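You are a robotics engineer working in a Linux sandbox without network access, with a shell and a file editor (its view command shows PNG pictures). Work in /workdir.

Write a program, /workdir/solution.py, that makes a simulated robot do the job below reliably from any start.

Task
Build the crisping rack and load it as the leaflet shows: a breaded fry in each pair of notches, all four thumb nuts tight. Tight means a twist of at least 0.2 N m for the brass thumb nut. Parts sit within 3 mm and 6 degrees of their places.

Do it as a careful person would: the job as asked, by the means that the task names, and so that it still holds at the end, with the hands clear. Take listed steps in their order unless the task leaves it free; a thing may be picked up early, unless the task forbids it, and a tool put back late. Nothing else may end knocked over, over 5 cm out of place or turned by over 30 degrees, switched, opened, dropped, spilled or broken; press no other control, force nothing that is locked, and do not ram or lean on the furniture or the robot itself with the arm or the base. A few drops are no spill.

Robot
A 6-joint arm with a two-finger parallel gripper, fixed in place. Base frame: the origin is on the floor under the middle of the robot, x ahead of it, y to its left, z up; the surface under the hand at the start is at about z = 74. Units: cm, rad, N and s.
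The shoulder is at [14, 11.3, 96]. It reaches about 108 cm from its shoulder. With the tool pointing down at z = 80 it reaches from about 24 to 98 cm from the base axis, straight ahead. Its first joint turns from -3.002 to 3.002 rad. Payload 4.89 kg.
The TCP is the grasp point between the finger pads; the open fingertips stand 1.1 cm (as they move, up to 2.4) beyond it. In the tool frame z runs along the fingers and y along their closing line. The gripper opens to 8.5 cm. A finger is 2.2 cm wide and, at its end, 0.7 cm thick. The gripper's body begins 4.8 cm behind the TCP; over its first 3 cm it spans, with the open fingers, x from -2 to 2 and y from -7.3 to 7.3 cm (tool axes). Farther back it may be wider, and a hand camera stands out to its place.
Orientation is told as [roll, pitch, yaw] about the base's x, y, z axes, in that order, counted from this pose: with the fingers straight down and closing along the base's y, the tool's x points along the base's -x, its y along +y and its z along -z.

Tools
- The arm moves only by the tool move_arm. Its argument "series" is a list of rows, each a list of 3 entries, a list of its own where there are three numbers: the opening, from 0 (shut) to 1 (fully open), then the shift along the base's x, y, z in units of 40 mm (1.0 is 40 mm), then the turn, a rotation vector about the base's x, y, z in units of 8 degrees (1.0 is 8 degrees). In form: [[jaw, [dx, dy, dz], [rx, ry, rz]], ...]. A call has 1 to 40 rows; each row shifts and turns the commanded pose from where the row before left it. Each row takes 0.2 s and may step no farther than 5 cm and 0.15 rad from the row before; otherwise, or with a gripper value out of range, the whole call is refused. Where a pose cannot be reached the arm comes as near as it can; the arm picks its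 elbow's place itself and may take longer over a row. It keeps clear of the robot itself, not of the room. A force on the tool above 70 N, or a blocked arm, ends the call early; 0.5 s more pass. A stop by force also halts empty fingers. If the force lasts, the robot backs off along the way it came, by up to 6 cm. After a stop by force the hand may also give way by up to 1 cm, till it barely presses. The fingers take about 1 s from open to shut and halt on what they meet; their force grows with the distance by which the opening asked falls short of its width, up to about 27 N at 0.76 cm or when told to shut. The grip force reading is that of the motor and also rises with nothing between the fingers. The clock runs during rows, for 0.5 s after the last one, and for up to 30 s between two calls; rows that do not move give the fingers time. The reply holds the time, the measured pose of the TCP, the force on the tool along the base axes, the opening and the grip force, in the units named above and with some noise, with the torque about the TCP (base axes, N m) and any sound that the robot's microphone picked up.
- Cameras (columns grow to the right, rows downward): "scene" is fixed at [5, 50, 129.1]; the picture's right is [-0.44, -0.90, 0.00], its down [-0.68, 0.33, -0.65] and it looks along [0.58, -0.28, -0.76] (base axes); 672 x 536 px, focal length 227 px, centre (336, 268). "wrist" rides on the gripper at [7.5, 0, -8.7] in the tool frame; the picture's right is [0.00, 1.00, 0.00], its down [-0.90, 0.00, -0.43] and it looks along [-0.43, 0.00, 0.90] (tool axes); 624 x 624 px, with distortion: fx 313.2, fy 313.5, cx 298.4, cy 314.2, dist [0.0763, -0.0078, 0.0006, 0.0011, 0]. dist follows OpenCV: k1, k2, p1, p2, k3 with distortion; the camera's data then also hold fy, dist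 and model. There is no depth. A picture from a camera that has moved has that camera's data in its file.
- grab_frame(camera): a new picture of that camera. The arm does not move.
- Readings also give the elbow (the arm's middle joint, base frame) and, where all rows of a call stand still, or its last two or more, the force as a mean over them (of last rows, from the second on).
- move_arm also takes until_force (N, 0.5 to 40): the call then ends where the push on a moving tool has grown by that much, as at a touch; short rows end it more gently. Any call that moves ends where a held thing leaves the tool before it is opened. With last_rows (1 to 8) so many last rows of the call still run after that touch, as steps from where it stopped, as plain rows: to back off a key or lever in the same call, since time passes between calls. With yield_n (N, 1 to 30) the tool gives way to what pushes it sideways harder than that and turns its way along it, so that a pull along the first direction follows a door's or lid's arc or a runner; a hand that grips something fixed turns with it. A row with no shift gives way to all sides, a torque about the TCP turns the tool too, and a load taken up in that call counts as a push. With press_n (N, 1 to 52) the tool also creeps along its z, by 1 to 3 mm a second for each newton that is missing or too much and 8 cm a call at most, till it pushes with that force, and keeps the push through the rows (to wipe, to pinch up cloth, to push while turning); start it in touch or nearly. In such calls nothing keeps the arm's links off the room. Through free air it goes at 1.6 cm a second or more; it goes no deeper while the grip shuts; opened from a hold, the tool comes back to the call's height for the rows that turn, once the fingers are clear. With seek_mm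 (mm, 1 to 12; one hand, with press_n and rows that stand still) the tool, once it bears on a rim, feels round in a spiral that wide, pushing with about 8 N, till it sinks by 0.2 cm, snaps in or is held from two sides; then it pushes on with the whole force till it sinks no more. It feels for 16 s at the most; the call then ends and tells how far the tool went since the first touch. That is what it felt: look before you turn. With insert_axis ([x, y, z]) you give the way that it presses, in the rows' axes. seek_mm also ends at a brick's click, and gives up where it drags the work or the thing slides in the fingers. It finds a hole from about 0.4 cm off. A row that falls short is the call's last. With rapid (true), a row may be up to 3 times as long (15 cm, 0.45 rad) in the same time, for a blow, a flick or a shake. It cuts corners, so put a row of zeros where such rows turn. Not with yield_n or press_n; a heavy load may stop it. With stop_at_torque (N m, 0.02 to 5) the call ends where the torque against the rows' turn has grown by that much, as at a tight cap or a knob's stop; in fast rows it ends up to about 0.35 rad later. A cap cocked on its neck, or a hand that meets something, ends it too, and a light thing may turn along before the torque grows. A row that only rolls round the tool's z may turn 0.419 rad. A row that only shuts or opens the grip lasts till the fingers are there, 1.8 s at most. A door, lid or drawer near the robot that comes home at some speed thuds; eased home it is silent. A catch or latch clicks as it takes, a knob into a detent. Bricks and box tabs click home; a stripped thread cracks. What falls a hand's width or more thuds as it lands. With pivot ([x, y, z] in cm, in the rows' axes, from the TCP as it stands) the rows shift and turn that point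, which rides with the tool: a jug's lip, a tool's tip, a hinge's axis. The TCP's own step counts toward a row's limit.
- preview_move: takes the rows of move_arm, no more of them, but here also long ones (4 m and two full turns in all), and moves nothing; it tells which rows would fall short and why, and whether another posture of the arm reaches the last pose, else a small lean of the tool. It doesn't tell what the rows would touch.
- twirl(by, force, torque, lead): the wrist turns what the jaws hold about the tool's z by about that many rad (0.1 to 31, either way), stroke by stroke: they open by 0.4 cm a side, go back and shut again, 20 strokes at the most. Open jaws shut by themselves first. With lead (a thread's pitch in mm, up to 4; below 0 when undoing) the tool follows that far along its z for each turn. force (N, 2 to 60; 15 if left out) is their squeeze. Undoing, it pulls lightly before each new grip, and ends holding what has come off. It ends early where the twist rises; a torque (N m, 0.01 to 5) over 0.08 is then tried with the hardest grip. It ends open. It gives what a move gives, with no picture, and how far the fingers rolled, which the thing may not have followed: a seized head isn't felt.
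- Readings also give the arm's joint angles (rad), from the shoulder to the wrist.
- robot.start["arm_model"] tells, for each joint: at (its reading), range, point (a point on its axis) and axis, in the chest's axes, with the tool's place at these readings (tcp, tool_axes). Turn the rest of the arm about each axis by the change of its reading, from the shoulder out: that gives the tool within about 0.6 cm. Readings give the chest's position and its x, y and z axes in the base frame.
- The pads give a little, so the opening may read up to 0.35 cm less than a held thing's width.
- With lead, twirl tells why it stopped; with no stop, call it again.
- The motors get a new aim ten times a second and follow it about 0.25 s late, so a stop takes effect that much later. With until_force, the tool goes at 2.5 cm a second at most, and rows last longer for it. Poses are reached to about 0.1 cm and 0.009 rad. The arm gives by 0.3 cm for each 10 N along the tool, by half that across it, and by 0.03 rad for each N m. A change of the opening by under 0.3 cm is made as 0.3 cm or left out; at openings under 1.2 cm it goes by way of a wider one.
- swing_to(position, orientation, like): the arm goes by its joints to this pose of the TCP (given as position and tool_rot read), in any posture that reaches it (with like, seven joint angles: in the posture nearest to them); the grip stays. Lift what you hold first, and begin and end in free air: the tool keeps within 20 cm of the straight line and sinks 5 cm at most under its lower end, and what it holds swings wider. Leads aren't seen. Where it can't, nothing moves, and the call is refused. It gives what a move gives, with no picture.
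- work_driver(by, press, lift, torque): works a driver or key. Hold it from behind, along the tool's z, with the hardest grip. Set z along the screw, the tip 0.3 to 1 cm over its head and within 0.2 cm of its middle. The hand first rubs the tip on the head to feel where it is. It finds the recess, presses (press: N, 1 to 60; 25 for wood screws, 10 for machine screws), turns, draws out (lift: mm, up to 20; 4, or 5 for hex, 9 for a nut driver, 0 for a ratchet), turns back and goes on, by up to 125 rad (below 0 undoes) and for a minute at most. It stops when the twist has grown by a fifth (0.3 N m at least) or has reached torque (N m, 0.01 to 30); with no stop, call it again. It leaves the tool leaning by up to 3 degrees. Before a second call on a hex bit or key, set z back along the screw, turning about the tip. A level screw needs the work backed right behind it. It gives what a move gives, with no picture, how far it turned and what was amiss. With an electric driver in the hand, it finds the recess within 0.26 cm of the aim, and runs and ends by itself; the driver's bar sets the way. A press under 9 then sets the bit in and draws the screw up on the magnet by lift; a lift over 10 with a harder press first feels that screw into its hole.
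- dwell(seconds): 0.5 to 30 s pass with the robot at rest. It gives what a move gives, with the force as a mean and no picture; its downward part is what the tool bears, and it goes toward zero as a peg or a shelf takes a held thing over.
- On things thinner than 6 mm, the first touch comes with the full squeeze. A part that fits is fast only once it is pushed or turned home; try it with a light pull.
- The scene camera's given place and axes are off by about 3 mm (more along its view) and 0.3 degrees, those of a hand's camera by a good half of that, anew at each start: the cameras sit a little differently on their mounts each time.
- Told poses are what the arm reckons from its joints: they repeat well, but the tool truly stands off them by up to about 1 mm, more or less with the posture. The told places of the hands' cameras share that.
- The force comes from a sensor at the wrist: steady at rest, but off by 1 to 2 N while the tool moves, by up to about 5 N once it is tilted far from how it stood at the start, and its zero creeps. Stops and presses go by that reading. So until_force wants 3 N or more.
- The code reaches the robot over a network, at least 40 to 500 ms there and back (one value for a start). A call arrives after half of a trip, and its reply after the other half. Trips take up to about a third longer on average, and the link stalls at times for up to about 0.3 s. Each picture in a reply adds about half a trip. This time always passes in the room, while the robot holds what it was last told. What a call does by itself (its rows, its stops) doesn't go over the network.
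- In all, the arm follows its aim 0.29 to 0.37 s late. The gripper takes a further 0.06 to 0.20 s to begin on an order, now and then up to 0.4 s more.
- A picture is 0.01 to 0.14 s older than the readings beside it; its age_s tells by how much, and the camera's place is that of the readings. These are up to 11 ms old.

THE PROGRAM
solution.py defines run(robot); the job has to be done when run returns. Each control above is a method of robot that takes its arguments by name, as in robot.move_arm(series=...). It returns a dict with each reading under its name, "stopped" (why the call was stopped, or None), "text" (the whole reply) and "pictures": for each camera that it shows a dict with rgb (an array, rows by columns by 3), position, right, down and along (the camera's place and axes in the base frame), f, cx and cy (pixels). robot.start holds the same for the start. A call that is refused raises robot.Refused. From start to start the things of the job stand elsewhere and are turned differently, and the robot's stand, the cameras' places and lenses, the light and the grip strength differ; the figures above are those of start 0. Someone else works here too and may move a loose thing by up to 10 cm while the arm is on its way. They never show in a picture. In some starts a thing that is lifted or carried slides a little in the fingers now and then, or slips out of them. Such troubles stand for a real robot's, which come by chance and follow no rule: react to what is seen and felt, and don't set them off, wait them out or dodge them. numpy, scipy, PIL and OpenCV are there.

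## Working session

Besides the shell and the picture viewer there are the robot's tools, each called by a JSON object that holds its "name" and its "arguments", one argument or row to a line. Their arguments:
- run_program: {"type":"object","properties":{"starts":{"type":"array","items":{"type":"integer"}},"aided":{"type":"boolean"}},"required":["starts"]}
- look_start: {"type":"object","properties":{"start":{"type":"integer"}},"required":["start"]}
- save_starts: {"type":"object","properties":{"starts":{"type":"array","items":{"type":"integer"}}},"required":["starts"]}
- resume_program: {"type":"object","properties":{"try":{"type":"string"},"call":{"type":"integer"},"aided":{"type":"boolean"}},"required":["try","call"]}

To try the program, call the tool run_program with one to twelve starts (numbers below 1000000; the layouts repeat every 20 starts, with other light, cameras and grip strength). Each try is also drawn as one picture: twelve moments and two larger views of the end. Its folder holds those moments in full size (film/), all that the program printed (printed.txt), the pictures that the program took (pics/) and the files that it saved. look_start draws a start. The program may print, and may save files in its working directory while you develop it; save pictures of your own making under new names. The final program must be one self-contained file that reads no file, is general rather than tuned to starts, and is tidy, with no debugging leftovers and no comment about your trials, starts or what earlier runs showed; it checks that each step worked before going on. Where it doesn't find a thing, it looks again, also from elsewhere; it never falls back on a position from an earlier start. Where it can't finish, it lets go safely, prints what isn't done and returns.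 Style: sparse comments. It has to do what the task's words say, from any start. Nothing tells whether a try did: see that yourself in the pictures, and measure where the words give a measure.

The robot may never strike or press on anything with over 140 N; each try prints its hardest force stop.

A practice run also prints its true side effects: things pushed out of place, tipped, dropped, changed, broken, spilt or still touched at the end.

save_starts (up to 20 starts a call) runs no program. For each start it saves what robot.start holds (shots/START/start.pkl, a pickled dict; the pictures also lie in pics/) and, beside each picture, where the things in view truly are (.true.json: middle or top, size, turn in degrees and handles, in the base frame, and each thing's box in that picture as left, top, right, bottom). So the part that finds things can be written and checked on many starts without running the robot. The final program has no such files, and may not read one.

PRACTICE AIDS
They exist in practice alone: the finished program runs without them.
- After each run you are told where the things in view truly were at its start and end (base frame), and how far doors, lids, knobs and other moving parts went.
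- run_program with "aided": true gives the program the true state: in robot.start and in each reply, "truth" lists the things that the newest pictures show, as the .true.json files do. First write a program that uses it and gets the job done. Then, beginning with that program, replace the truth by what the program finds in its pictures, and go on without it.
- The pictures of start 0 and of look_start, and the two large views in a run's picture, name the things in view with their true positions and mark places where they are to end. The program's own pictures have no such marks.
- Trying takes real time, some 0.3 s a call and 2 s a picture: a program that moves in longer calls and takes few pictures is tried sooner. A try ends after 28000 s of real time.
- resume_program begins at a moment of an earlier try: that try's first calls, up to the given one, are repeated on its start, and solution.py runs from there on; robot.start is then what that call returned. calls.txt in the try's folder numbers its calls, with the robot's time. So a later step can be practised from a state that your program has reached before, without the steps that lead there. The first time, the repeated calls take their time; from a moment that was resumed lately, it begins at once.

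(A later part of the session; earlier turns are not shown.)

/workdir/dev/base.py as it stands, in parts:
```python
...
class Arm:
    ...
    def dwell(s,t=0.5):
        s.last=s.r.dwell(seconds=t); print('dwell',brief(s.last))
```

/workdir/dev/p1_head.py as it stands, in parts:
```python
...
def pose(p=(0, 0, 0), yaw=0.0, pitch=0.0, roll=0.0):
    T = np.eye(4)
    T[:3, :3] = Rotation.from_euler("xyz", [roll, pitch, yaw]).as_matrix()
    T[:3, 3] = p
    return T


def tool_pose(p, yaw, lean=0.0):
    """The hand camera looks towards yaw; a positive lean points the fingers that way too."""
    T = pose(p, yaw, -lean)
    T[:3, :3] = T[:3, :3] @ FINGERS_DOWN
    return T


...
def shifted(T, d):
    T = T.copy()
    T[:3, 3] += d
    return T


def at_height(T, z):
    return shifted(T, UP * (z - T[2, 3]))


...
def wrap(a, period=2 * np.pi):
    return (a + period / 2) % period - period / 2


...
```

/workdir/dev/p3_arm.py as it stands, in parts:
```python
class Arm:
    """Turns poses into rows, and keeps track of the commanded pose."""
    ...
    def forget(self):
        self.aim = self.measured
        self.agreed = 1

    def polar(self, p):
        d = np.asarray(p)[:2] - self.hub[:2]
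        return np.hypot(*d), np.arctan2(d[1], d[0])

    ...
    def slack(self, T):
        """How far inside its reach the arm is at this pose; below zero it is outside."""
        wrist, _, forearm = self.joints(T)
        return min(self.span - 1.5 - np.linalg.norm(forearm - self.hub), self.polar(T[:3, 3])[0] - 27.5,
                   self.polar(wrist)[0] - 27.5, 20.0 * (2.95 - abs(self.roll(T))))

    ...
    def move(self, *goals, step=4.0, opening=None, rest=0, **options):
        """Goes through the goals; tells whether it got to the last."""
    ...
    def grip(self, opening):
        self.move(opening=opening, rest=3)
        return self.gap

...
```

View /workdir/runs/013_start19/film.png

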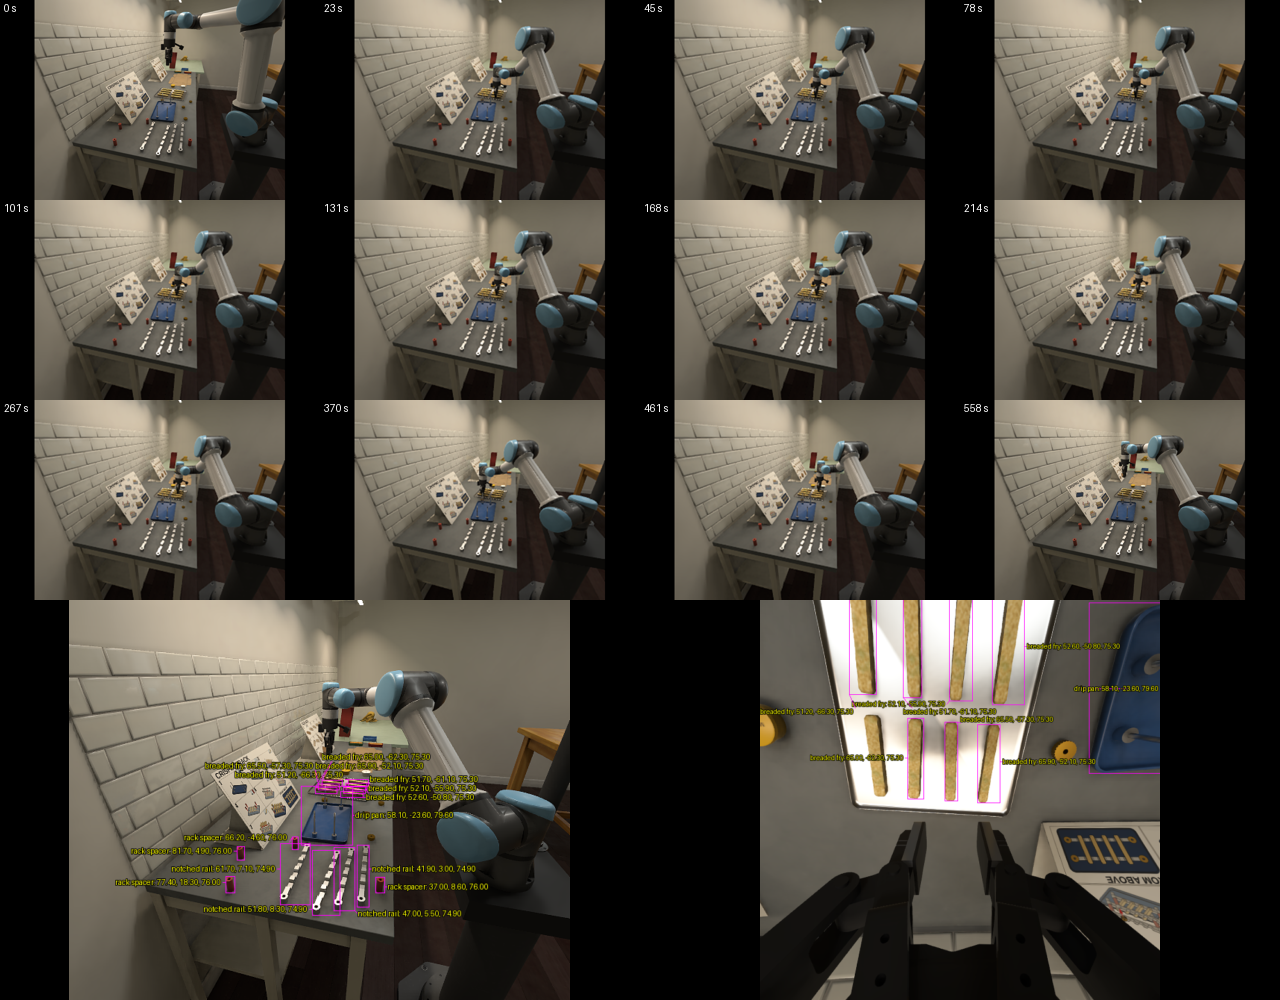

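```bash
cd /workdir && cat > dev/t20.py <<'E'
import re
for s in (19,39,4,11):
    t=[0]+[float(l.split()[1]) for l in open(f'runs/013_start{s}/calls.txt')]
    d=[b-a for a,b in zip(t,t[1:])]
    k=0; print('==',s,len(d))
    for l in open(f'runs/013_start{s}/log.txt'):
        plan,res=l.split(']'); res=res.split()
        k+=2
        dd=d[k:k+len(res)]; k+=len(res)+1
        import numpy as np
        bad=[i for i,r in enumerate(res) if '!' in r or float(r.split('/')[0])>1.9]
        print(plan, 'median %.1f min %.1f max %.1f'%(np.median(dd),min(dd),max(dd)), 'first %.1f'%dd[0], [(i,res[i],round(dd[i],1)) for i in bad], ' '.join('%.1f'%x for x in dd[:16]))
E
python3 dev/t20.py; sed -n 168,182p runs/012_start19/log.txt | cut -c1-260; grep -n "move_arm 3 " runs/012_start19/log.txt | cut -c1-200 | head -40
```

```text
== 19 199
[1.62 median 2.8 min 2.5 max 3.1 first 3.1 [(0, '2.56/0.1!', 3.1)] 3.1 2.8 2.6 2.5 2.7 2.7 3.0 2.6 2.7 3.1 2.7 2.7 2.6 2.7 2.9 2.8
[2.1, 1.62 median 3.0 min 2.7 max 3.5 first 3.2 [(0, '2.60/1.0', 3.2)] 3.2 2.8 2.8 2.9 2.9 3.0 3.2 2.8 2.8 3.0 3.2 3.2 3.3 3.1 3.0 3.1
[2.1, 1.62 median 3.0 min 2.4 max 3.3 first 2.8 [(2, '1.60/0.1!', 3.3)] 2.8 2.8 3.3 2.9 3.0 3.2 3.2 3.0 3.0 2.4 3.1 3.2 2.7 3.3 3.3 2.7
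[1.62 median 2.8 min 2.3 max 3.4 first 3.4 [(0, '1.60/0.1!', 3.4)] 3.4 2.8 2.6 2.3 2.7 2.6 2.8 3.0 2.9 2.7 2.7 2.9 2.9 2.6 2.7 2.9
[2.0, 1.68 median 2.9 min 2.7 max 3.3 first 2.7 [(2, '1.81/0.3!', 3.2)] 2.7 2.7 3.2 2.7 3.0 2.9 2.8 2.8 2.9 3.0 2.8 2.7 2.9 2.9 2.9 2.8
[1.68 median 2.7 min 2.5 max 3.1 first 2.5 [(0, '1.81/0.3!', 2.5)] 2.5 3.1 2.9 2.6 2.6 2.5 2.7 2.8 2.6 2.5 2.5 2.8 2.5 2.8 2.7 2.5
== 39 199
[1.62 median 2.8 min 2.4 max 3.4 first 2.5 [] 2.5 3.0 3.2 2.8 2.7 3.0 3.0 2.8 2.8 2.7 2.9 3.0 2.9 3.1 2.9 2.8
[2.1, 1.62 median 3.1 min 2.5 max 3.7 first 2.5 [(21, '1.83/0.8!', 3.5)] 2.5 2.9 3.2 2.7 3.1 3.1 3.3 3.1 3.3 3.2 2.6 3.0 2.8 3.3 3.1 3.7
[2.1, 1.62 median 3.1 min 2.6 max 3.8 first 3.3 [(12, '1.64/0.0!', 3.8)] 3.3 2.8 3.3 2.9 3.0 3.3 3.2 3.0 3.4 3.2 3.1 3.4 3.8 2.8 3.4 2.8
[1.62 median 2.9 min 2.5 max 3.4 first 3.4 [(0, '1.64/0.1!', 3.4)] 3.4 3.0 2.9 2.7 2.8 2.8 3.0 2.7 2.9 2.9 2.5 2.8 2.8 2.8 2.7 3.1
[2.0, 1.68 median 3.0 min 2.6 max 3.4 first 2.8 [(5, '1.76/0.0!', 3.3)] 2.8 3.3 2.9 3.0 3.1 3.3 3.0 3.1 3.0 3.0 3.0 2.9 3.0 3.1 2.8 2.9
[1.68 median 2.9 min 2.7 max 3.0 first 2.7 [] 2.7 2.8 3.0 2.9 2.8 2.8 2.9 2.9 2.8 2.9 2.8 2.8 3.0 2.9 3.0 2.7
== 4 189
[1.62 median 3.3 min 2.9 max 4.4 first 3.5 [(17, '1.88/1.4!', 3.9)] 3.5 3.3 4.1 3.1 3.8 3.4 4.4 3.4 4.1 3.4 3.1 4.0 3.2 3.3 3.8 3.3
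[2.1, 1.62 median 3.5 min 3.2 max 4.1 first 4.0 [(0, '1.73/3.1!', 4.0), (24, '1.73/1.9!', 3.8)] 4.0 3.5 3.3 3.5 3.2 3.5 3.2 3.2 3.3 3.3 3.7 3.4 3.3 3.5 3.5 3.3
[2.1, 1.62 median 3.5 min 2.7 max 4.5 first 2.7 [(15, '2.08/1.2!', 4.4), (24, '1.73/1.7!', 3.8)] 2.7 3.1 3.4 4.4 3.3 4.3 3.5 4.5 3.8 3.1 4.4 3.8 4.3 3.4 4.1 4.4
[1.62 median 3.1 min 2.9 max 4.1 first 2.9 [] 2.9 3.3 4.1 3.2 3.1 3.3 3.1 3.1 3.6 3.3 3.7 3.1 3.1 3.2 3.3 3.1
[2.0, 1.68 median 3.3 min 2.9 max 3.8 first 3.2 [(0, '1.73/0.0!', 3.2)] 3.2 3.3 2.9 3.6 3.0 3.6 3.8 3.3 3.4 3.4 3.5 3.3 3.6 3.3 3.3 3.4
[1.68 median 3.2 min 2.8 max 3.5 first 2.8 [(0, '1.88/0.6!', 2.8)] 2.8 3.4 3.2 3.2 3.1 3.3 3.1 3.2 3.2 2.9 3.3 3.5 3.4 3.2 3.1 3.1
== 11 199
[1.62 median 2.7 min 2.5 max 3.0 first 2.5 [] 2.5 2.6 2.8 2.7 2.7 2.9 2.9 2.7 2.9 2.9 2.8 2.7 2.7 3.0 2.6 2.9
[2.1, 1.62 median 3.0 min 2.7 max 3.3 first 2.8 [] 2.8 3.2 3.0 3.1 3.2 2.9 3.0 2.9 3.1 3.0 3.0 2.9 3.1 2.9 3.0 3.2
[2.1, 1.62 median 3.1 min 2.5 max 3.6 first 2.5 [] 2.5 3.4 2.7 3.0 3.2 3.4 3.3 3.3 2.9 3.0 3.6 3.1 3.2 3.5 3.1 3.0
[1.62 median 2.7 min 2.3 max 3.0 first 2.3 [] 2.3 2.9 2.8 2.7 2.7 2.6 2.5 2.9 2.7 2.7 2.6 2.7 2.3 2.7 2.8 2.9
[2.0, 1.68 median 2.9 min 2.7 max 3.2 first 2.7 [] 2.7 2.9 3.2 2.9 2.8 3.1 2.9 2.9 2.7 2.9 2.8 2.7 2.7 2.8 2.7 2.9
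[1.68 median 2.8 min 2.5 max 3.1 first 2.5 [] 2.5 3.1 2.9 2.7 2.9 2.5 2.7 2.7 2.8 2.7 2.9 2.8 2.8 2.9 2.9 2.7
  #67 picture wrist
  stock 5 of ffffffffrrsssstttt
  = close_in fry<65.95 -51.99 75.30|0.000 0.000 3.033> <-6.60 0.00 3.90|0.000 0.000 1.571> -> (-5.39 <65.95 -51.99 77.17|0.000 0.000 -0.109> 3.30) 
  #68 move_arm 6  t 124.5 [65.98, -51.99, 79.49] [0.0, 0.004, -0.114] F [0.1, 0.4, 0.5] gap 3.36 0.1 
  #69 move_arm 5 {'until_force': 4.0} t 126.2 [65.96, -52.01, 77.06] [0.0, 0.004, -0.107] F [-0.1, -0.3, -0.1] gap 3.36 0.1 
  = lower <65.95 -51.99 77.17|0.000 0.000 -0.109> 4.00 -> 0.00 
  #70 move_arm 3  t 128.6 [65.96, -52.0, 77.09] [0.0, -0.002, -0.106] F [-0.3, -0.3, -0.1] gap 2.16 1.5 stopped in row 3: the held thing left the tool; the commanded pose is now the measured one
  #71 move_arm 3  t 130.2 [65.96, -52.0, 77.09] [0.0, -0.002, -0.106] F [-0.2, -0.1, -0.2] gap 3.32 0.0 
 < pick -> False 
 = choose fry (<-6.60 0.00 3.90|0.000 0.000 1.571> <-2.20 0.00 3.90|0.000 0.000 1.571> <2.20 0.00 3.90|0.000 0.000 1.571> <6.60 0.00 3.90|0.000 0.000 1.571>) -> (fry<52.60 -50.84 75.30|0.000 0.000 3.086> <-6.60 0.00 3.90|0.000 0.000 1.571>) 
 > pick fry<52.60 -50.84 75.30|0.000 0.000 3.086> <-6.60 0.00 3.90|0.000 0.000 1.571>
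  #72 move_arm 8  t 132.6 [65.94, -51.99, 88.85] [0.0, -0.002, -0.106] F [0.3, 0.2, -0.5] gap 3.32 0.1 
  #73 move_arm 7  t 134.6 [52.64, -50.89, 88.85] [0.004, -0.002, -0.056] F [-0.1, 0.3, -0.3] gap 3.32 0.0 
  #74 picture wrist
  stock 5 of ffffffffrrsssstttt
64:  #24 move_arm 3  t 48.0 [41.89, 2.87, 76.67] [-0.002, 0.0, -1.543] F [-0.4, 0.6, -0.1] gap 1.41 35.9 
108:  #45 move_arm 3  t 83.9 [61.77, -23.51, 78.87] [-0.002, 0.005, -1.508] F [-0.2, -0.1, 0.2] gap 2.44 0.0 
128:  #52 move_arm 3  t 95.0 [61.72, 6.99, 76.65] [0.0, 0.002, -1.562] F [-0.4, -0.4, -0.1] gap 1.41 35.7 
154:  #63 move_arm 3  t 116.7 [54.59, -23.94, 78.86] [0.0, 0.004, -1.515] F [-0.6, 0.1, -0.1] gap 2.44 0.0 
174:  #70 move_arm 3  t 128.6 [65.96, -52.0, 77.09] [0.0, -0.002, -0.106] F [-0.3, -0.3, -0.1] gap 2.16 1.5 stopped in row 3: the held thing left the tool; the commanded pose is now the measured one
175:  #71 move_arm 3  t 130.2 [65.96, -52.0, 77.09] [0.0, -0.002, -0.106] F [-0.2, -0.1, -0.2] gap 3.32 0.0 
187:  #77 move_arm 3  t 140.1 [52.54, -50.86, 77.18] [-0.002, -0.002, -0.064] F [-0.7, 0.5, 0.1] gap 1.76 3.3 
203:  #83 move_arm 3  t 150.7 [58.51, -30.26, 79.81] [-0.003, 0.003, 0.056] F [-0.6, -0.1, -0.2] gap 2.83 0.1 
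207:  #85 move_arm 3  t 153.8 [63.97, -29.98, 88.89] [-0.003, 0.005, 0.056] F [-0.5, -0.4, -0.3] gap 2.83 0.1 
224:  #91 move_arm 3  t 162.3 [52.1, -55.97, 77.19] [0.003, -0.002, -0.131] F [0.1, 0.1, 0.3] gap 1.76 3.2 
240:  #97 move_arm 3  t 173.4 [58.27, -25.81, 79.81] [0.003, 0.007, 0.054] F [-0.1, 0.4, 1.1] gap 2.83 0.0 
244:  #99 move_arm 3  t 176.5 [63.75, -25.52, 88.84] [-0.004, 0.0, 0.052] F [-0.6, -0.1, -0.7] gap 2.83 0.0 
261:  #105 move_arm 3  t 185.5 [64.99, -62.36, 77.2] [-0.002, 0.0, -0.126] F [0.5, 0.4, 1.0] gap 1.76 3.2 
277:  #111 move_arm 3  t 197.5 [58.09, -21.45, 79.84] [-0.003, 0.007, 0.054] F [0.4, 0.5, 0.4] gap 2.83 0.0 
281:  #113 move_arm 3  t 200.7 [63.52, -21.11, 88.85] [-0.002, 0.0, 0.056] F [-0.4, 0.1, -0.5] gap 2.83 0.0 
298:  #119 move_arm 3  t 209.7 [65.52, -57.15, 77.16] [-0.002, -0.003, -0.036] F [0.3, 0.4, 0.1] gap 1.76 3.6 
314:  #125 move_arm 3  t 221.5 [57.89, -17.04, 79.87] [-0.003, 0.0, 0.063] F [-0.6, -0.5, -0.2] gap 2.83 0.0 
318:  #127 move_arm 3  t 224.7 [63.32, -16.71, 88.91] [-0.003, 0.002, 0.054] F [-0.7, -0.1, 0.1] gap 2.83 0.0 
335:  #133 move_arm 3  t 234.1 [66.27, -4.68, 77.8] [0.0, -0.002, -1.052] F [0.4, -0.4, 0.8] gap 1.85 35.6 
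351:  #139 move_arm 3  t 246.6 [62.4, -34.91, 81.73] [-0.002, -0.017, 0.058] F [0.2, -0.4, -0.2] gap 2.92 0.0 
371:  #146 move_arm 3  t 259.4 [37.06, 8.56, 77.77] [0.0, 0.005, -0.262] F [-0.3, 0.9, 0.2] gap 1.85 36.2 
387:  #152 move_arm 3  t 273.7 [55.28, -35.32, 81.77] [0.0, 0.004, 0.056] F [0.6, 0.0, 0.9] gap 2.92 0.0 
407:  #159 move_arm 3  t 286.5 [77.5, 18.28, 77.81] [-0.002, 0.002, 0.0] F [0.2, -0.1, -0.5] gap 1.89 35.9 
423:  #165 move_arm 3  t 299.5 [61.2, -11.94, 81.8] [-0.007, 0.014, 0.059] F [-0.1, 0.2, 0.7] gap 2.88 0.1 
443:  #172 move_arm 3  t 311.5 [81.74, 5.12, 77.96] [-0.002, -0.152, -1.309] F [-0.7, 0.4, 0.5] gap 1.76 35.9 
459:  #178 move_arm 3  t 324.7 [53.67, -12.4, 81.92] [0.002, -0.157, 0.061] F [-0.3, 0.8, 0.0] gap 2.88 0.0 
479:  #185 move_arm 3  t 336.3 [51.86, 8.27, 76.76] [0.002, 0.0, -1.618] F [-0.2, 0.1, -0.1] gap 1.41 35.9 
504:  #196 move_arm 3  t 354.9 [61.76, -23.5, 84.77] [0.002, 0.004, -1.513] F [-0.8, -0.5, -0.2] gap 2.44 0.1 
524:  #203 move_arm 3  t 365.8 [47.05, 5.47, 76.73] [0.0, -0.002, -1.587] F [-0.4, 0.1, 0.4] gap 1.41 36.1 
548:  #214 move_arm 3  t 383.8 [54.57, -23.92, 84.64] [0.0, 0.002, -1.51] F [-0.6, -0.6, -0.1] gap 2.44 0.1 
568:  #221 move_arm 3  t 393.5 [43.83, -32.81, 76.84] [0.003, 0.0, -1.049] F [-0.3, 0.6, 0.0] gap 2.56 35.9 
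583:  #227 move_arm 3  t 403.6 [62.4, -34.91, 87.24] [0.0, -0.01, 0.056] F [-0.2, 0.3, 0.3] gap 3.8 0.0 
602:  #234 move_arm 3  t 413.4 [40.9, -15.74, 76.83] [-0.002, 0.003, -0.782] F [-0.2, -0.1, 0.0] gap 2.65 35.8 
617:  #240 move_arm 3  t 423.0 [55.18, -35.33, 87.26] [0.002, -0.012, 0.059] F [0.1, 0.2, 0.3] gap 3.8 0.1 
636:  #247 move_arm 3  t 433.2 [38.2, -44.58, 76.79] [0.0, -0.002, -1.307] F [0.1, 0.0, 0.3] gap 2.69 35.7 
651:  #253 move_arm 3  t 443.5 [61.13, -11.96, 87.2] [0.002, -0.016, 0.06] F [-0.2, -0.4, 0.6] gap 3.76 0.1 
670:  #260 move_arm 3  t 454.0 [64.22, -41.8, 76.84] [0.0, -0.004, 1.572] F [-0.7, -0.3, 0.7] gap 2.69 35.9 
685:  #266 move_arm 3  t 464.2 [53.71, -12.4, 87.21] [0.0, -0.018, 0.061] F [-0.4, 0.1, -0.1] gap 3.76 0.0 
704:  #273 move_arm 3  t 475.6 [51.59, -61.22, 77.21] [0.0, 0.005, -0.075] F [-0.2, -0.5, -0.3] gap 1.6 0.1 stopped in row 3: the held thing left the tool; the commanded pose is now the measured one
715:   #277 move_arm 3  t 482.9 [58.49, -30.27, 87.69] [0.005, 0.059, 0.053] F [-0.3, 1.0, -0.3] gap 1.6 0.4 
```

```bash
cd /workdir && cat > dev/exp2.py <<'E'

def run(robot):
    arm = Arm(robot); rng = np.random.default_rng(1)
    out = open('log.txt', 'w')
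    T = robot.start['truth']
    if isinstance(T, dict): T = T.get('things') or [x for v in T.values() for x in (v.get('things', []) if isinstance(v, dict) else v)]
    fries = {tuple(t['centre']): t for t in T if 'fry' in t['name']}
    fries = sorted(fries.values(), key=lambda t: arm.polar(t['centre'])[0])
    plans = [[1.95, 1.62], [1.62], [2.4, 1.95, 1.62], [1.95, 1.62], [2.05, 1.72], [2.4, 1.95, 1.62], [1.95, 1.62], [1.62]]
    for t, plan in zip(fries, plans):
        yaw = np.radians(t['yaw'] + 90); az = arm.polar(t['centre'])[1]
        yaw = az + wrap(yaw - az, np.pi)
        G = tool_pose(t['centre'][:2] + [77.17], yaw)
        if arm.slack(G) < 0: continue
        arm.move(at_height(arm.aim, max(arm.aim[2, 3], 90)), at_height(G, 90), opening=3.3); arm.move(G, step=2.0)
        out.write('%s %s\n' % (plan, t['centre'])); weak = 0
        for k in range(16):
            P = shifted(G, rng.uniform(-0.1, 0.1, 3)); P[:3, :3] = pose(yaw=rng.uniform(-0.015, 0.015))[:3, :3] @ P[:3, :3]
            arm.move(P)
            res = []
            for o in plan + [3.3]:
                t0 = arm.reply['time']
                arm.grip(o)
                res.append('%.2f/%.1f%s(%.1f)' % (arm.gap, arm.reply['grip_force'], '!' if arm.reply['stopped'] else '', arm.reply['time'] - t0))
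                if o == plan[-1] and arm.reply['grip_force'] < 0.5: weak += 1
            out.write('   ' + ' '.join(res) + '\n'); out.flush()
            if weak > 1: break
    arm.move(at_height(arm.aim, 95))
E
cat dev/p1_head.py dev/p3_arm.py dev/exp2.py > solution.py
```

```text
(no output)
```

{"name": "run_program", "arguments": {
  "starts": [19,39,4,59],
  "aided": true
}}

```text
start 19: the program ran to its end; ended at 420 s after 294 calls; force stops 0; side effects: none; picture: runs/014_start19/film.png
truly, at the start (base frame, cm): drip pan middle [58.1, -23.6, 79.6], turned -87.0 degrees; notched rail middle [41.9, 3.0, 74.9], turned -88.0 degrees; rack spacer middle [77.4, 18.3, 76.0], turned 41.0 degrees; notched rail middle [47.0, 5.5, 74.9], turned -91.0 degrees; rack spacer middle [66.2, -4.6, 76.0], turned -162.0 degrees; notched rail middle [51.8, 8.3, 74.9], turned 87.0 degrees; rack spacer middle [81.7, 4.9, 76.0], turned 34.0 degrees; notched rail middle [61.7, 7.1, 74.9], turned -89.0 degrees; rack spacer middle [37.0, 8.6, 76.0], turned -75.0 degrees; breaded fry middle [52.6, -50.8, 75.3], turned -93.0 degrees; breaded fry middle [52.1, -56.0, 75.3], turned -97.0 degrees; breaded fry middle [51.6, -61.1, 75.3], turned -94.0 degrees; breaded fry middle [51.2, -66.3, 75.3], turned -98.0 degrees; breaded fry middle [65.9, -52.0, 75.3], turned -96.0 degrees; breaded fry middle [65.5, -57.2, 75.3], turned -92.0 degrees; breaded fry middle [65.0, -62.3, 75.3], turned -97.0 degrees
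truly, at the end (base frame, cm): drip pan middle [58.1, -23.6, 79.6], turned -87.0 degrees; notched rail middle [41.9, 3.0, 74.9], turned -88.0 degrees; rack spacer middle [77.4, 18.3, 76.0], turned 41.0 degrees; notched rail middle [47.0, 5.5, 74.9], turned -91.0 degrees; rack spacer middle [66.2, -4.6, 76.0], turned -162.0 degrees; notched rail middle [51.8, 8.3, 74.9], turned 87.0 degrees; rack spacer middle [81.7, 4.9, 76.0], turned 34.0 degrees; notched rail middle [61.7, 7.1, 74.9], turned -89.0 degrees; rack spacer middle [37.0, 8.6, 76.0], turned -75.0 degrees; breaded fry middle [52.6, -50.7, 75.3], turned -93.0 degrees; breaded fry middle [52.1, -55.9, 75.3], turned -96.0 degrees; breaded fry middle [51.6, -61.1, 75.3], turned -95.0 degrees; breaded fry middle [51.2, -66.3, 75.3], turned -98.0 degrees; breaded fry middle [65.9, -52.0, 75.3], turned -96.0 degrees; breaded fry middle [65.5, -57.2, 75.3], turned -93.0 degrees; breaded fry middle [65.0, -62.2, 75.3], turned -97.0 degrees

start 39: the program ran to its end; ended at 571 s after 379 calls; force stops 0; side effects: none; picture: runs/014_start39/film.png
truly, at the start (base frame, cm): drip pan middle [58.1, -23.6, 79.6], turned -87.0 degrees; notched rail middle [41.9, 2.9, 74.9], turned -88.0 degrees; rack spacer middle [77.4, 18.3, 76.0], turned 41.0 degrees; notched rail middle [47.0, 5.5, 74.9], turned -91.0 degrees; rack spacer middle [66.2, -4.6, 76.0], turned -162.0 degrees; notched rail middle [51.8, 8.3, 74.9], turned 87.0 degrees; rack spacer middle [81.7, 4.9, 76.0], turned 34.0 degrees; notched rail middle [61.7, 7.0, 74.9], turned -89.0 degrees; rack spacer middle [37.0, 8.6, 76.0], turned -75.0 degrees; breaded fry middle [52.6, -50.8, 75.3], turned -93.0 degrees; breaded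 fry middle [52.1, -56.0, 75.3], turned -97.0 degrees; breaded fry middle [51.6, -61.2, 75.3], turned -94.0 degrees; breaded fry middle [51.2, -66.3, 75.3], turned -98.0 degrees; breaded fry middle [65.9, -52.0, 75.3], turned -96.0 degrees; breaded fry middle [65.4, -57.2, 75.3], turned -92.0 degrees; breaded fry middle [65.0, -62.4, 75.3], turned -97.0 degrees
truly, at the end (base frame, cm): drip pan middle [58.1, -23.6, 79.6], turned -87.0 degrees; notched rail middle [41.9, 2.9, 74.9], turned -88.0 degrees; rack spacer middle [77.4, 18.3, 76.0], turned 41.0 degrees; notched rail middle [47.0, 5.5, 74.9], turned -91.0 degrees; rack spacer middle [66.2, -4.6, 76.0], turned -162.0 degrees; notched rail middle [51.8, 8.3, 74.9], turned 87.0 degrees; rack spacer middle [81.7, 4.9, 76.0], turned 34.0 degrees; notched rail middle [61.7, 7.0, 74.9], turned -89.0 degrees; breaded fry middle [52.6, -50.9, 75.3], turned -93.0 degrees; breaded fry middle [52.1, -56.1, 75.3], turned -97.0 degrees; breaded fry middle [51.6, -61.2, 75.3], turned -94.0 degrees; breaded fry middle [51.2, -66.3, 75.3], turned -99.0 degrees; breaded fry middle [65.9, -52.1, 75.3], turned -96.0 degrees; breaded fry middle [65.4, -57.2, 75.3], turned -92.0 degrees; breaded fry middle [65.0, -62.4, 75.3], turned -98.0 degrees; breaded fry middle [64.5, -67.5, 75.3], turned -94.0 degrees

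start 4: the program ran to its end; ended at 904 s after 479 calls; force stops 0; side effects: none; picture: runs/014_start4/film.png
truly, at the start (base frame, cm): drip pan middle [47.8, 27.6, 79.6], turned -41.0 degrees; notched rail middle [16.2, 41.8, 74.9], turned -48.0 degrees; rack spacer middle [8.9, 40.0, 76.0], turned -132.0 degrees; notched rail middle [31.1, 64.9, 74.9], turned 84.0 degrees; rack spacer middle [34.7, 51.3, 76.0], turned -30.0 degrees; notched rail middle [21.8, 45.7, 74.9], turned -53.0 degrees; rack spacer middle [13.2, 37.8, 76.0], turned -76.0 degrees; notched rail middle [25.9, 51.3, 74.9], turned -46.0 degrees; rack spacer middle [27.7, 29.6, 76.0], turned 171.0 degrees; breaded fry middle [58.1, -2.6, 75.3], turned -38.0 degrees; breaded fry middle [62.1, -5.9, 75.3], turned -42.0 degrees; breaded fry middle [66.1, -9.2, 75.3], turned -39.0 degrees; breaded fry middle [70.1, -12.5, 75.3], turned -43.0 degrees; breaded fry middle [66.6, 7.8, 75.3], turned -41.0 degrees; breaded fry middle [70.6, 4.4, 75.3], turned -37.0 degrees; breaded fry middle [74.6, 1.1, 75.3], turned -42.0 degrees
truly, at the end (base frame, cm): drip pan middle [47.8, 27.6, 79.6], turned -41.0 degrees; notched rail middle [16.2, 41.8, 74.9], turned -48.0 degrees; rack spacer middle [8.9, 40.0, 76.0], turned -132.0 degrees; notched rail middle [31.1, 64.9, 74.9], turned 84.0 degrees; rack spacer middle [34.7, 51.3, 76.0], turned -30.0 degrees; notched rail middle [21.8, 45.7, 74.9], turned -53.0 degrees; rack spacer middle [13.2, 37.8, 76.0], turned -76.0 degrees; notched rail middle [25.9, 51.3, 74.9], turned -46.0 degrees; rack spacer middle [27.7, 29.6, 76.0], turned 171.0 degrees; breaded fry middle [58.2, -2.5, 75.3], turned -38.0 degrees; breaded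 fry middle [62.1, -6.0, 75.3], turned -42.0 degrees; breaded fry middle [66.2, -9.2, 75.3], turned -39.0 degrees; breaded fry middle [70.1, -12.4, 75.3], turned -42.0 degrees; breaded fry middle [66.6, 7.8, 75.3], turned -41.0 degrees; breaded fry middle [70.7, 4.4, 75.3], turned -38.0 degrees; breaded fry middle [74.7, 1.1, 75.3], turned -42.0 degrees

start 59: the program ran to its end; ended at 662 s after 439 calls; force stops 0; side effects: none; picture: runs/014_start59/film.png
truly, at the start (base frame, cm): drip pan middle [58.1, -23.6, 79.6], turned -87.0 degrees; notched rail middle [41.9, 2.9, 74.9], turned -88.0 degrees; rack spacer middle [77.4, 18.3, 76.0], turned 41.0 degrees; notched rail middle [47.0, 5.5, 74.9], turned -91.0 degrees; rack spacer middle [66.2, -4.6, 76.0], turned -162.0 degrees; notched rail middle [51.8, 8.3, 74.9], turned 87.0 degrees; rack spacer middle [81.7, 4.9, 76.0], turned 34.0 degrees; notched rail middle [61.7, 7.0, 74.9], turned -89.0 degrees; rack spacer middle [37.0, 8.6, 76.0], turned -75.0 degrees; breaded fry middle [52.6, -50.8, 75.3], turned -93.0 degrees; breaded fry middle [52.1, -56.0, 75.3], turned -97.0 degrees; breaded fry middle [51.6, -61.2, 75.3], turned -94.0 degrees; breaded fry middle [51.2, -66.3, 75.3], turned -98.0 degrees; breaded fry middle [65.9, -52.0, 75.3], turned -96.0 degrees; breaded fry middle [65.4, -57.2, 75.3], turned -92.0 degrees; breaded fry middle [65.0, -62.4, 75.3], turned -97.0 degrees
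truly, at the end (base frame, cm): drip pan middle [58.1, -23.6, 79.6], turned -87.0 degrees; notched rail middle [41.9, 2.9, 74.9], turned -88.0 degrees; rack spacer middle [77.4, 18.3, 76.0], turned 41.0 degrees; notched rail middle [47.0, 5.5, 74.9], turned -91.0 degrees; rack spacer middle [66.2, -4.6, 76.0], turned -162.0 degrees; notched rail middle [51.8, 8.3, 74.9], turned 87.0 degrees; rack spacer middle [81.7, 4.9, 76.0], turned 34.0 degrees; notched rail middle [61.7, 7.0, 74.9], turned -89.0 degrees; rack spacer middle [37.0, 8.6, 76.0], turned -75.0 degrees; breaded fry middle [52.5, -50.8, 75.3], turned -92.0 degrees; breaded fry middle [52.1, -55.9, 75.3], turned -97.0 degrees; breaded fry middle [51.6, -61.1, 75.3], turned -94.0 degrees; breaded fry middle [51.2, -66.1, 75.3], turned -99.0 degrees; breaded fry middle [65.9, -51.8, 75.3], turned -96.0 degrees; breaded fry middle [65.5, -57.1, 75.3], turned -92.0 degrees; breaded fry middle [65.0, -62.3, 75.3], turned -97.0 degrees
```

```bash
cd /workdir; cat runs/014_start19/log.txt; for s in 39 4 59; do echo == $s; python3 - <<E
import re
for l in open('runs/014_start$s/log.txt'):
    if l[0]=='[': print(); print(l.strip()[:22],end=': '); continue
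    p=l.split(); f=p[-2]
    odd='!' in l or float(f.split('/')[1].split('(')[0].strip('!'))<1 or any(float(x.split('/')[1].split('(')[0].strip('!'))>0.5 for x in p[:-2])
    print('{'+l.strip()+'}' if odd else f.split('(')[0].split('/')[1],end=' ')
print()
E
done
```

```text
[1.95, 1.62] [52.6, -50.8, 75.3]
   1.95/0.0(1.7) 1.55/0.0(1.9) 3.28/0.0(1.3)
   1.99/0.1(1.7) 1.64/1.8(1.3) 3.32/0.0(1.7)
   1.91/0.2(1.5) 1.68/0.6(1.3) 3.28/0.1(1.6)
   1.95/0.1(1.6) 1.68/0.3(1.3) 3.28/0.1(1.7)
[1.62] [52.1, -56.0, 75.3]
   1.72/4.5(1.6) 3.32/0.0(1.5)
   1.76/3.3(1.6) 3.32/0.2(1.7)
   1.76/2.9(1.7) 3.32/0.0(1.7)
   1.76/3.5(1.6) 3.32/0.0(1.7)
   1.76/3.5(1.6) 3.32/0.0(1.7)
   1.76/3.5(1.6) 3.32/0.1(1.7)
   1.76/3.2(1.7) 3.32/0.1(1.6)
   1.76/3.4(1.7) 3.32/0.0(1.6)
   1.76/3.9(1.6) 3.32/0.2(1.5)
   1.76/3.8(1.7) 3.32/0.0(1.6)
   1.76/3.1(1.6) 3.32/0.0(1.7)
   1.76/3.4(1.6) 3.32/0.0(1.5)
   1.76/3.8(1.6) 3.32/0.0(1.7)
   1.76/3.3(1.7) 3.32/0.1(1.7)
   1.76/3.7(1.7) 3.32/0.2(1.7)
   1.76/3.4(1.5) 3.32/0.1(1.7)
[2.4, 1.95, 1.62] [51.6, -61.1, 75.3]
   2.44/0.2(1.5) 1.91/0.0(1.5) 1.76/3.5(1.2) 3.32/0.0(1.7)
   2.44/0.0(1.4) 1.91/0.0(1.5) 1.76/3.5(1.3) 3.32/0.1(1.6)
   2.44/0.1(1.7) 1.91/0.0(1.4) 1.76/3.2(1.3) 3.32/0.0(1.6)
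   2.44/0.1(1.5) 1.91/0.1(1.5) 1.76/4.0(1.2) 3.32/0.1(1.7)
   2.44/0.0(1.5) 1.91/0.2(1.5) 1.76/4.0(1.2) 3.32/0.0(1.9)
   2.44/0.0(1.4) 1.91/0.0(1.5) 1.76/3.6(1.3) 3.32/0.0(1.6)
   2.44/0.2(1.5) 1.91/0.1(1.4) 1.76/3.1(1.3) 3.32/0.0(1.7)
   2.44/0.1(1.5) 1.91/0.0(1.5) 1.76/3.3(1.2) 3.32/0.0(1.5)
   2.44/0.0(1.7) 1.91/0.0(1.6) 1.76/3.4(1.3) 3.32/0.1(1.7)
   2.44/0.1(1.7) 1.91/0.0(1.4) 1.76/3.4(1.3) 3.32/0.1(1.7)
   2.44/0.1(1.7) 1.91/0.0(1.6) 1.76/3.8(1.3) 3.32/0.1(1.7)
   2.44/0.1(1.5) 1.91/0.1(1.5) 1.76/3.7(1.2) 3.32/0.0(1.9)
   2.44/0.1(1.6) 1.91/0.1(1.5) 1.76/4.0(1.3) 3.32/0.2(1.7)
   2.44/0.1(1.7) 1.91/0.0(1.5) 1.76/3.8(1.8) 3.32/0.1(1.5)
   2.39/0.0(1.4) 1.91/0.1(1.5) 1.76/3.8(1.2) 3.32/0.0(1.7)
   2.39/0.0(1.5) 1.91/0.0(1.4) 1.76/3.9(1.3) 3.32/0.1(1.7)
[1.95, 1.62] [65.9, -52.0, 75.3]
   1.91/0.1(1.7) 1.76/3.5(1.3) 3.32/0.1(1.6)
   1.91/0.1(1.7) 1.76/3.6(1.2) 3.32/0.0(1.7)
   1.91/0.0(1.6) 1.76/3.9(1.3) 3.32/0.0(1.7)
   1.91/0.0(1.5) 1.76/3.5(1.3) 3.32/0.1(1.6)
   1.91/0.0(1.7) 1.76/3.3(1.2) 3.32/0.1(1.9)
   1.91/0.1(1.6) 1.76/3.3(1.3) 3.32/0.0(1.7)
   1.91/0.1(1.5) 1.76/3.8(1.3) 3.32/0.0(1.6)
   1.91/0.1(1.6) 1.76/3.7(1.3) 3.32/0.1(1.7)
   1.91/0.1(1.6) 1.76/3.5(1.3) 3.32/0.0(1.6)
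   1.91/0.0(1.5) 1.76/3.9(1.2) 3.32/0.0(1.7)
   1.91/0.1(1.6) 1.76/3.5(1.3) 3.32/0.1(1.7)
   1.91/0.1(1.9) 1.76/3.3(1.3) 3.32/0.0(1.7)
   1.91/0.0(1.7) 1.76/3.6(1.3) 3.32/0.1(1.6)
   1.91/0.1(1.7) 1.76/3.4(1.3) 3.32/0.1(1.6)
   1.91/0.1(1.7) 1.76/3.3(1.2) 3.32/0.1(1.7)
   1.91/0.1(1.4) 1.76/3.0(1.3) 3.32/0.0(1.7)
[2.05, 1.72] [51.2, -66.3, 75.3]
   2.04/0.1(1.7) 1.76/1.2(1.2) 3.28/0.0(1.5)
   2.08/0.0(1.5) 1.81/0.5(1.4) 3.28/0.0(1.6)
   2.08/0.0(1.5) 1.76/2.1(1.2) 3.36/0.1(1.5)
   2.04/0.1(1.5) 1.81/1.2(1.3) 3.28/0.1(1.6)
   2.08/0.0(1.6) 1.76/2.4(1.3) 3.36/0.1(1.7)
   2.04/0.1(1.5) 1.81/1.3(1.3) 3.28/0.1(1.6)
   2.08/0.0(1.7) 1.76/2.5(1.2) 3.36/0.1(1.7)
   2.04/0.1(1.6) 2.31/1.2!(1.8) 3.32/0.1(1.7)
   2.04/0.0(1.5) 1.76/0.1(1.2) 3.32/0.0(1.5)
   2.04/0.2(1.6) 1.76/0.0(1.3) 3.36/0.0(1.7)
[2.4, 1.95, 1.62] [65.5, -57.2, 75.3]
   2.44/0.0(1.5) 1.95/0.0(1.4) 2.56/0.6(1.9) 3.23/0.1(1.9)
   2.35/0.0(1.5) 1.95/0.0(1.5) 1.68/0.0(1.2) 3.28/0.1(1.5)
   2.35/0.0(1.4) 1.95/0.1(1.5) 1.68/0.0(1.3) 3.28/0.1(1.6)
[1.95, 1.62] [65.0, -62.3, 75.3]
   1.95/0.1(1.7) 1.99/0.4!(2.0) 3.32/0.1(1.7)
   1.91/0.1(1.6) 1.64/0.5(1.3) 3.32/0.1(1.7)
   1.91/0.0(1.7) 1.64/1.2(1.3) 3.36/0.0(1.7)
   1.95/0.1(1.7) 1.64/0.1(1.2) 3.36/0.1(1.7)
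== 39

[1.95, 1.62] [52.6, -5: 3.2 2.8 3.6 3.1 3.4 3.4 3.6 3.5 2.8 3.4 2.7 3.1 3.1 3.4 3.2 3.5 
[1.62] [52.1, -56.0, 7: 2.8 3.5 3.6 3.4 3.0 3.3 3.3 3.2 3.2 3.5 2.9 2.8 2.9 3.5 3.4 2.9 
[2.4, 1.95, 1.62] [51.: 3.1 3.1 3.4 3.2 2.4 3.4 3.1 3.1 3.5 2.7 3.5 3.6 3.2 3.2 2.8 2.8 
[1.95, 1.62] [65.9, -5: 3.2 3.2 3.3 3.0 3.1 3.3 3.4 3.7 3.8 3.4 3.4 3.6 3.1 3.2 3.3 3.9 
[2.05, 1.72] [51.2, -6: 1.2 2.5 {2.04/0.1(1.8) 1.81/0.7(1.3) 3.28/0.2(1.8)} 2.2 {2.04/0.0(1.7) 1.81/0.8(1.4) 3.28/0.1(1.8)} 2.9 {2.04/0.1(1.7) 1.81/0.9(1.4) 3.28/0.1(1.7)} 2.0 {2.04/0.0(2.0) 1.81/0.6(1.4) 3.28/0.1(1.7)} 1.8 1.1 2.6 {2.04/0.0(1.7) 1.81/0.6(1.4) 3.28/0.0(1.7)} 2.4 1.4 1.9 
[2.4, 1.95, 1.62] [65.: {2.44/0.1(1.7) 1.96/0.0(1.6) 2.56/0.1!(2.0) 3.28/0.0(1.7)} 1.5 1.1 {2.37/0.0(1.8) 1.96/0.0(1.5) 1.68/0.1(1.4) 3.28/0.0(1.8)} 
[1.95, 1.62] [65.0, -6: {1.96/0.1(1.8) 1.76/0.2(2.1) 3.32/0.1(1.5)} 1.5 {1.96/0.0(1.6) 1.68/0.9(1.3) 3.28/0.1(1.8)} 2.3 {1.96/0.1(1.7) 1.68/0.8(1.4) 3.28/0.1(1.7)} {1.96/0.1(1.6) 1.68/0.3(1.3) 3.28/0.0(1.8)} 
== 4

[1.95, 1.62] [58.1, -2: 1.8 2.9 2.9 3.3 2.6 3.3 2.7 3.8 2.5 4.8 2.8 2.8 3.4 2.7 3.2 2.7 
[1.62] [62.1, -5.9, 75: 2.7 4.0 3.1 3.3 2.7 3.7 2.5 {1.73/2.7!(3.1) 3.31/0.1(2.1)} 2.3 2.8 2.4 2.7 2.3 2.5 2.2 2.4 
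[2.4, 1.95, 1.62] [66.: 2.8 3.4 2.0 3.2 2.8 3.2 2.5 3.7 2.9 2.3 3.0 3.7 2.8 3.6 2.2 3.0 
[1.95, 1.62] [66.6, 7.: 2.6 3.6 2.7 2.6 3.2 3.4 3.1 3.7 2.8 {1.92/0.1(2.1) 1.73/2.2!(2.9) 3.31/0.1(2.1)} 2.6 2.2 2.1 2.9 2.1 2.4 
[2.05, 1.72] [70.6, 4.: 1.6 {2.08/0.1(1.9) 1.80/0.5(1.7) 3.29/0.1(2.1)} 1.4 {2.04/0.0(2.3) 1.80/0.6(1.8) 3.29/0.0(2.1)} 1.7 {2.04/0.1(2.0) 1.80/0.7(1.7) 3.29/0.0(1.9)} 1.4 1.1 1.4 {2.04/0.1(2.1) 1.80/0.4(1.7) 3.29/0.0(2.1)} 1.6 {2.04/0.0(2.1) 1.80/0.5(1.7) 3.29/0.0(2.1)} 1.7 1.1 1.3 {2.04/0.2(2.3) 1.76/0.1!(1.9) 3.36/0.1(2.1)} 
[2.4, 1.95, 1.62] [70.: 3.9 2.3 3.1 2.9 3.3 2.8 3.2 3.1 3.5 2.4 {2.44/0.2(1.9) 1.92/0.0(1.9) 1.73/2.6!(2.7) 3.31/0.0(2.1)} 2.0 2.2 2.7 2.4 2.7 
[1.95, 1.62] [74.6, 1.: 2.5 3.5 3.2 3.4 2.7 3.4 2.9 {1.92/0.1(1.9) 1.68/2.4!(2.7) 3.29/0.1(2.1)} 1.1 1.6 2.2 {1.96/0.1(2.1) 1.73/0.4(1.7) 3.31/0.1(2.1)} 2.1 2.6 2.3 1.0 
== 59

[1.95, 1.62] [52.6, -5: 3.1 3.6 3.3 3.6 2.9 3.8 3.4 3.7 3.4 3.2 2.9 3.3 2.9 3.0 3.5 3.1 
[1.62] [52.1, -56.0, 7: 3.4 2.8 3.4 3.9 3.3 3.1 4.0 3.4 3.1 3.3 3.2 3.2 3.4 3.3 2.8 3.1 
[2.4, 1.95, 1.62] [51.: 3.3 3.0 3.1 3.1 3.2 3.5 3.2 3.7 2.7 3.2 3.2 3.1 3.2 3.5 3.3 3.1 
[1.95, 1.62] [65.9, -5: 3.6 3.5 3.5 3.6 2.8 2.9 2.7 3.2 3.4 3.2 2.7 3.4 3.8 3.0 3.7 3.4 
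[2.05, 1.72] [51.2, -6: 1.3 {2.06/0.1(1.8) 1.78/0.4(1.4) 3.29/0.1(1.7)} 1.8 1.0 1.8 {2.03/0.0(1.6) 1.78/0.2(1.3) 3.29/0.1(1.8)} 
[2.4, 1.95, 1.62] [65.: 4.4 3.2 3.1 3.8 3.0 3.1 3.9 3.3 3.8 3.2 3.4 3.6 3.2 3.5 3.1 3.5 
[1.95, 1.62] [65.0, -6: 3.4 4.1 4.0 3.5 3.3 3.5 3.6 3.2 3.5 3.3 3.6 3.6 3.8 2.8 2.8 3.5 
```

```bash
cd /workdir && head -8 runs/014_start19/calls.txt && cat > solution.py <<'E'
def run(robot):
    def show(r): return '%.2f:%.2f/%.1f%s' % (r['time'] - t0, r['finger_gap'], r['grip_force'], '!' if r['stopped'] else '')
    t0 = robot.start['time']
    out = [show(robot.start)]
    r = robot.move_arm(series=[[1.62 / 8.5, [0, 0, 0], [0, 0, 0]]]); out.append(show(r)); print(r['text'])
    for k in range(10):
        r = robot.grab_frame(camera='scene'); out.append(show(r))
    print(' '.join(out))
E
```

```text
1 3.9 s move_arm
2 6.1 s move_arm
3 7.1 s move_arm
4 8.8 s move_arm
5 10.7 s move_arm
6 12.0 s move_arm
7 12.8 s move_arm
8 14.5 s move_arm
```

{"name": "resume_program", "arguments": {
  "try": "014_start19",
  "call": 4
}}

```text
start 19: the program crashed; ended at 10 s after 2 calls; force stops 0; side effects: rack fry0 is still touched; picture: runs/015_start19/film.png
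truly, at the start (base frame, cm): drip pan middle [58.1, -23.6, 79.6], turned -87.0 degrees; notched rail middle [41.9, 3.0, 74.9], turned -88.0 degrees; rack spacer middle [77.4, 18.3, 76.0], turned 41.0 degrees; notched rail middle [47.0, 5.5, 74.9], turned -91.0 degrees; rack spacer middle [66.2, -4.6, 76.0], turned -162.0 degrees; notched rail middle [51.8, 8.3, 74.9], turned 87.0 degrees; rack spacer middle [81.7, 4.9, 76.0], turned 34.0 degrees; notched rail middle [61.7, 7.1, 74.9], turned -89.0 degrees; rack spacer middle [37.0, 8.6, 76.0], turned -75.0 degrees; breaded fry middle [52.6, -50.8, 75.3], turned -93.0 degrees; breaded fry middle [52.1, -56.0, 75.3], turned -97.0 degrees; breaded fry middle [51.6, -61.1, 75.3], turned -94.0 degrees; breaded fry middle [51.2, -66.3, 75.3], turned -98.0 degrees; breaded fry middle [65.9, -52.0, 75.3], turned -96.0 degrees; breaded fry middle [65.5, -57.2, 75.3], turned -92.0 degrees; breaded fry middle [65.0, -62.3, 75.3], turned -97.0 degrees
truly, at the end (base frame, cm): drip pan middle [58.1, -23.6, 79.6], turned -87.0 degrees; notched rail middle [41.9, 3.0, 74.9], turned -88.0 degrees; rack spacer middle [77.4, 18.3, 76.0], turned 41.0 degrees; notched rail middle [47.0, 5.5, 74.9], turned -91.0 degrees; rack spacer middle [66.2, -4.6, 76.0], turned -162.0 degrees; notched rail middle [51.8, 8.3, 74.9], turned 87.0 degrees; rack spacer middle [81.7, 4.9, 76.0], turned 34.0 degrees; notched rail middle [61.7, 7.1, 74.9], turned -89.0 degrees; rack spacer middle [37.0, 8.6, 76.0], turned -75.0 degrees; breaded fry middle [52.6, -50.7, 75.3], turned -92.0 degrees; breaded fry middle [52.1, -56.0, 75.3], turned -97.0 degrees; breaded fry middle [51.6, -61.1, 75.3], turned -94.0 degrees; breaded fry middle [51.2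, -66.3, 75.3], turned -98.0 degrees; breaded fry middle [65.9, -52.0, 75.3], turned -96.0 degrees; breaded fry middle [65.5, -57.2, 75.3], turned -92.0 degrees; breaded fry middle [65.0, -62.3, 75.3], turned -97.0 degrees
time: 10.3
position: [52.59, -50.73, 77.1]
tool_rot: [-0.002, 0.004, -0.037]
ft_force: [0.0, 0.2, 0.2]
mean force: [-0.01, 0.29, 0.22]
torque: [-0.06, 0.01, 0.01]
finger_gap: 1.64
grip_force: 24.3
joint angles: [-1.023, 0.735, 0.0, 1.569, 2.304, 1.576, -0.984]
elbow: [21.5, -23.88, 127.48]
joints allow a turn about the tool's z of: [4.014, -1.92]
chest position: [0.01, 0.02, 95.99]
chest axes: [[1.0, 0.0, 0.0], [0.0, 1.0, 0.0], [0.0, 0.0, 1.0]]
Traceback (most recent call last):
  File "solution.py", line 7, in run
    r = robot.grab_frame(camera='scene'); out.append(show(r))
                                                     ~~~~^^^
  File "solution.py", line 2, in show
    def show(r): return '%.2f:%.2f/%.1f%s' % (r['time'] - t0, r['finger_gap'], r['grip_force'], '!' if r['stopped'] else '')
                                              ~^^^^^^^^
KeyError: 'time'
```

```bash
cd /workdir && cat > dev/exp3.py <<'E'

import os
def run(robot):
    arm = Arm(robot); rng = np.random.default_rng(1)
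    for which in range(20):
        try: os.mkdir('/tmp/exp3_%d' % which); break
        except FileExistsError: pass
    out = open('/tmp/exp3_%d/log.txt' % which, 'w')
    T = robot.start['truth']
    if isinstance(T, dict): T = T.get('things') or [x for v in T.values() for x in (v.get('things', []) if isinstance(v, dict) else v)]
    fries = {tuple(t['centre']): t for t in T if 'fry' in t['name']}
    fries = sorted(fries.values(), key=lambda t: arm.polar(t['centre'])[0])
    def moving(openings, d=0.03):
        rows = [[o / 8.5, [0, 0, (d if k % 2 == 0 else -d)], [0, 0, 0]] for k, o in enumerate(openings)]
        arm.reply = robot.move_arm(series=rows); arm.opening = openings[-1]
    plans = [lambda: moving([1.62] * 6),
             lambda: moving([2.9, 2.6, 2.3, 2.1, 1.95, 1.85, 1.75, 1.68, 1.62, 1.62, 1.62, 1.62]),
             lambda: arm.grip(1.5),
             lambda: moving([1.62, 1.62], 0.01)]
    out.write('plan %d\n' % which)
    for t in fries:
        yaw = np.radians(t['yaw'] + 90); az = arm.polar(t['centre'])[1]
        yaw = az + wrap(yaw - az, np.pi)
        G = tool_pose(t['centre'][:2] + [77.17], yaw)
        if arm.slack(G) < 0: continue
        arm.move(at_height(arm.aim, max(arm.aim[2, 3], 82)), at_height(G, 82), opening=3.3); arm.move(G, step=2.0)
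        res = []
        for k in range(3):
            P = shifted(G, rng.uniform(-0.1, 0.1, 3)); P[:3, :3] = pose(yaw=rng.uniform(-0.015, 0.015))[:3, :3] @ P[:3, :3]
            arm.move(P)
            t0 = arm.reply['time']
            plans[which % 4]()
            for n in range(3):
                if n: arm.reply = robot.dwell(seconds=0.5)
                res.append('%.1f:%.2f/%.1f%s' % (arm.reply['time'] - t0, arm.gap, arm.reply['grip_force'], '!' if arm.reply['stopped'] else ''))
            arm.forget()
            arm.grip(3.3); res.append('|')
        out.write('   ' + ' '.join(res) + '\n'); out.flush()
    arm.move(at_height(arm.aim, 95))
E
rm -rf /tmp/exp3_*; cat dev/p1_head.py dev/p3_arm.py dev/exp3.py > solution.py
```

```text
(no output)
```

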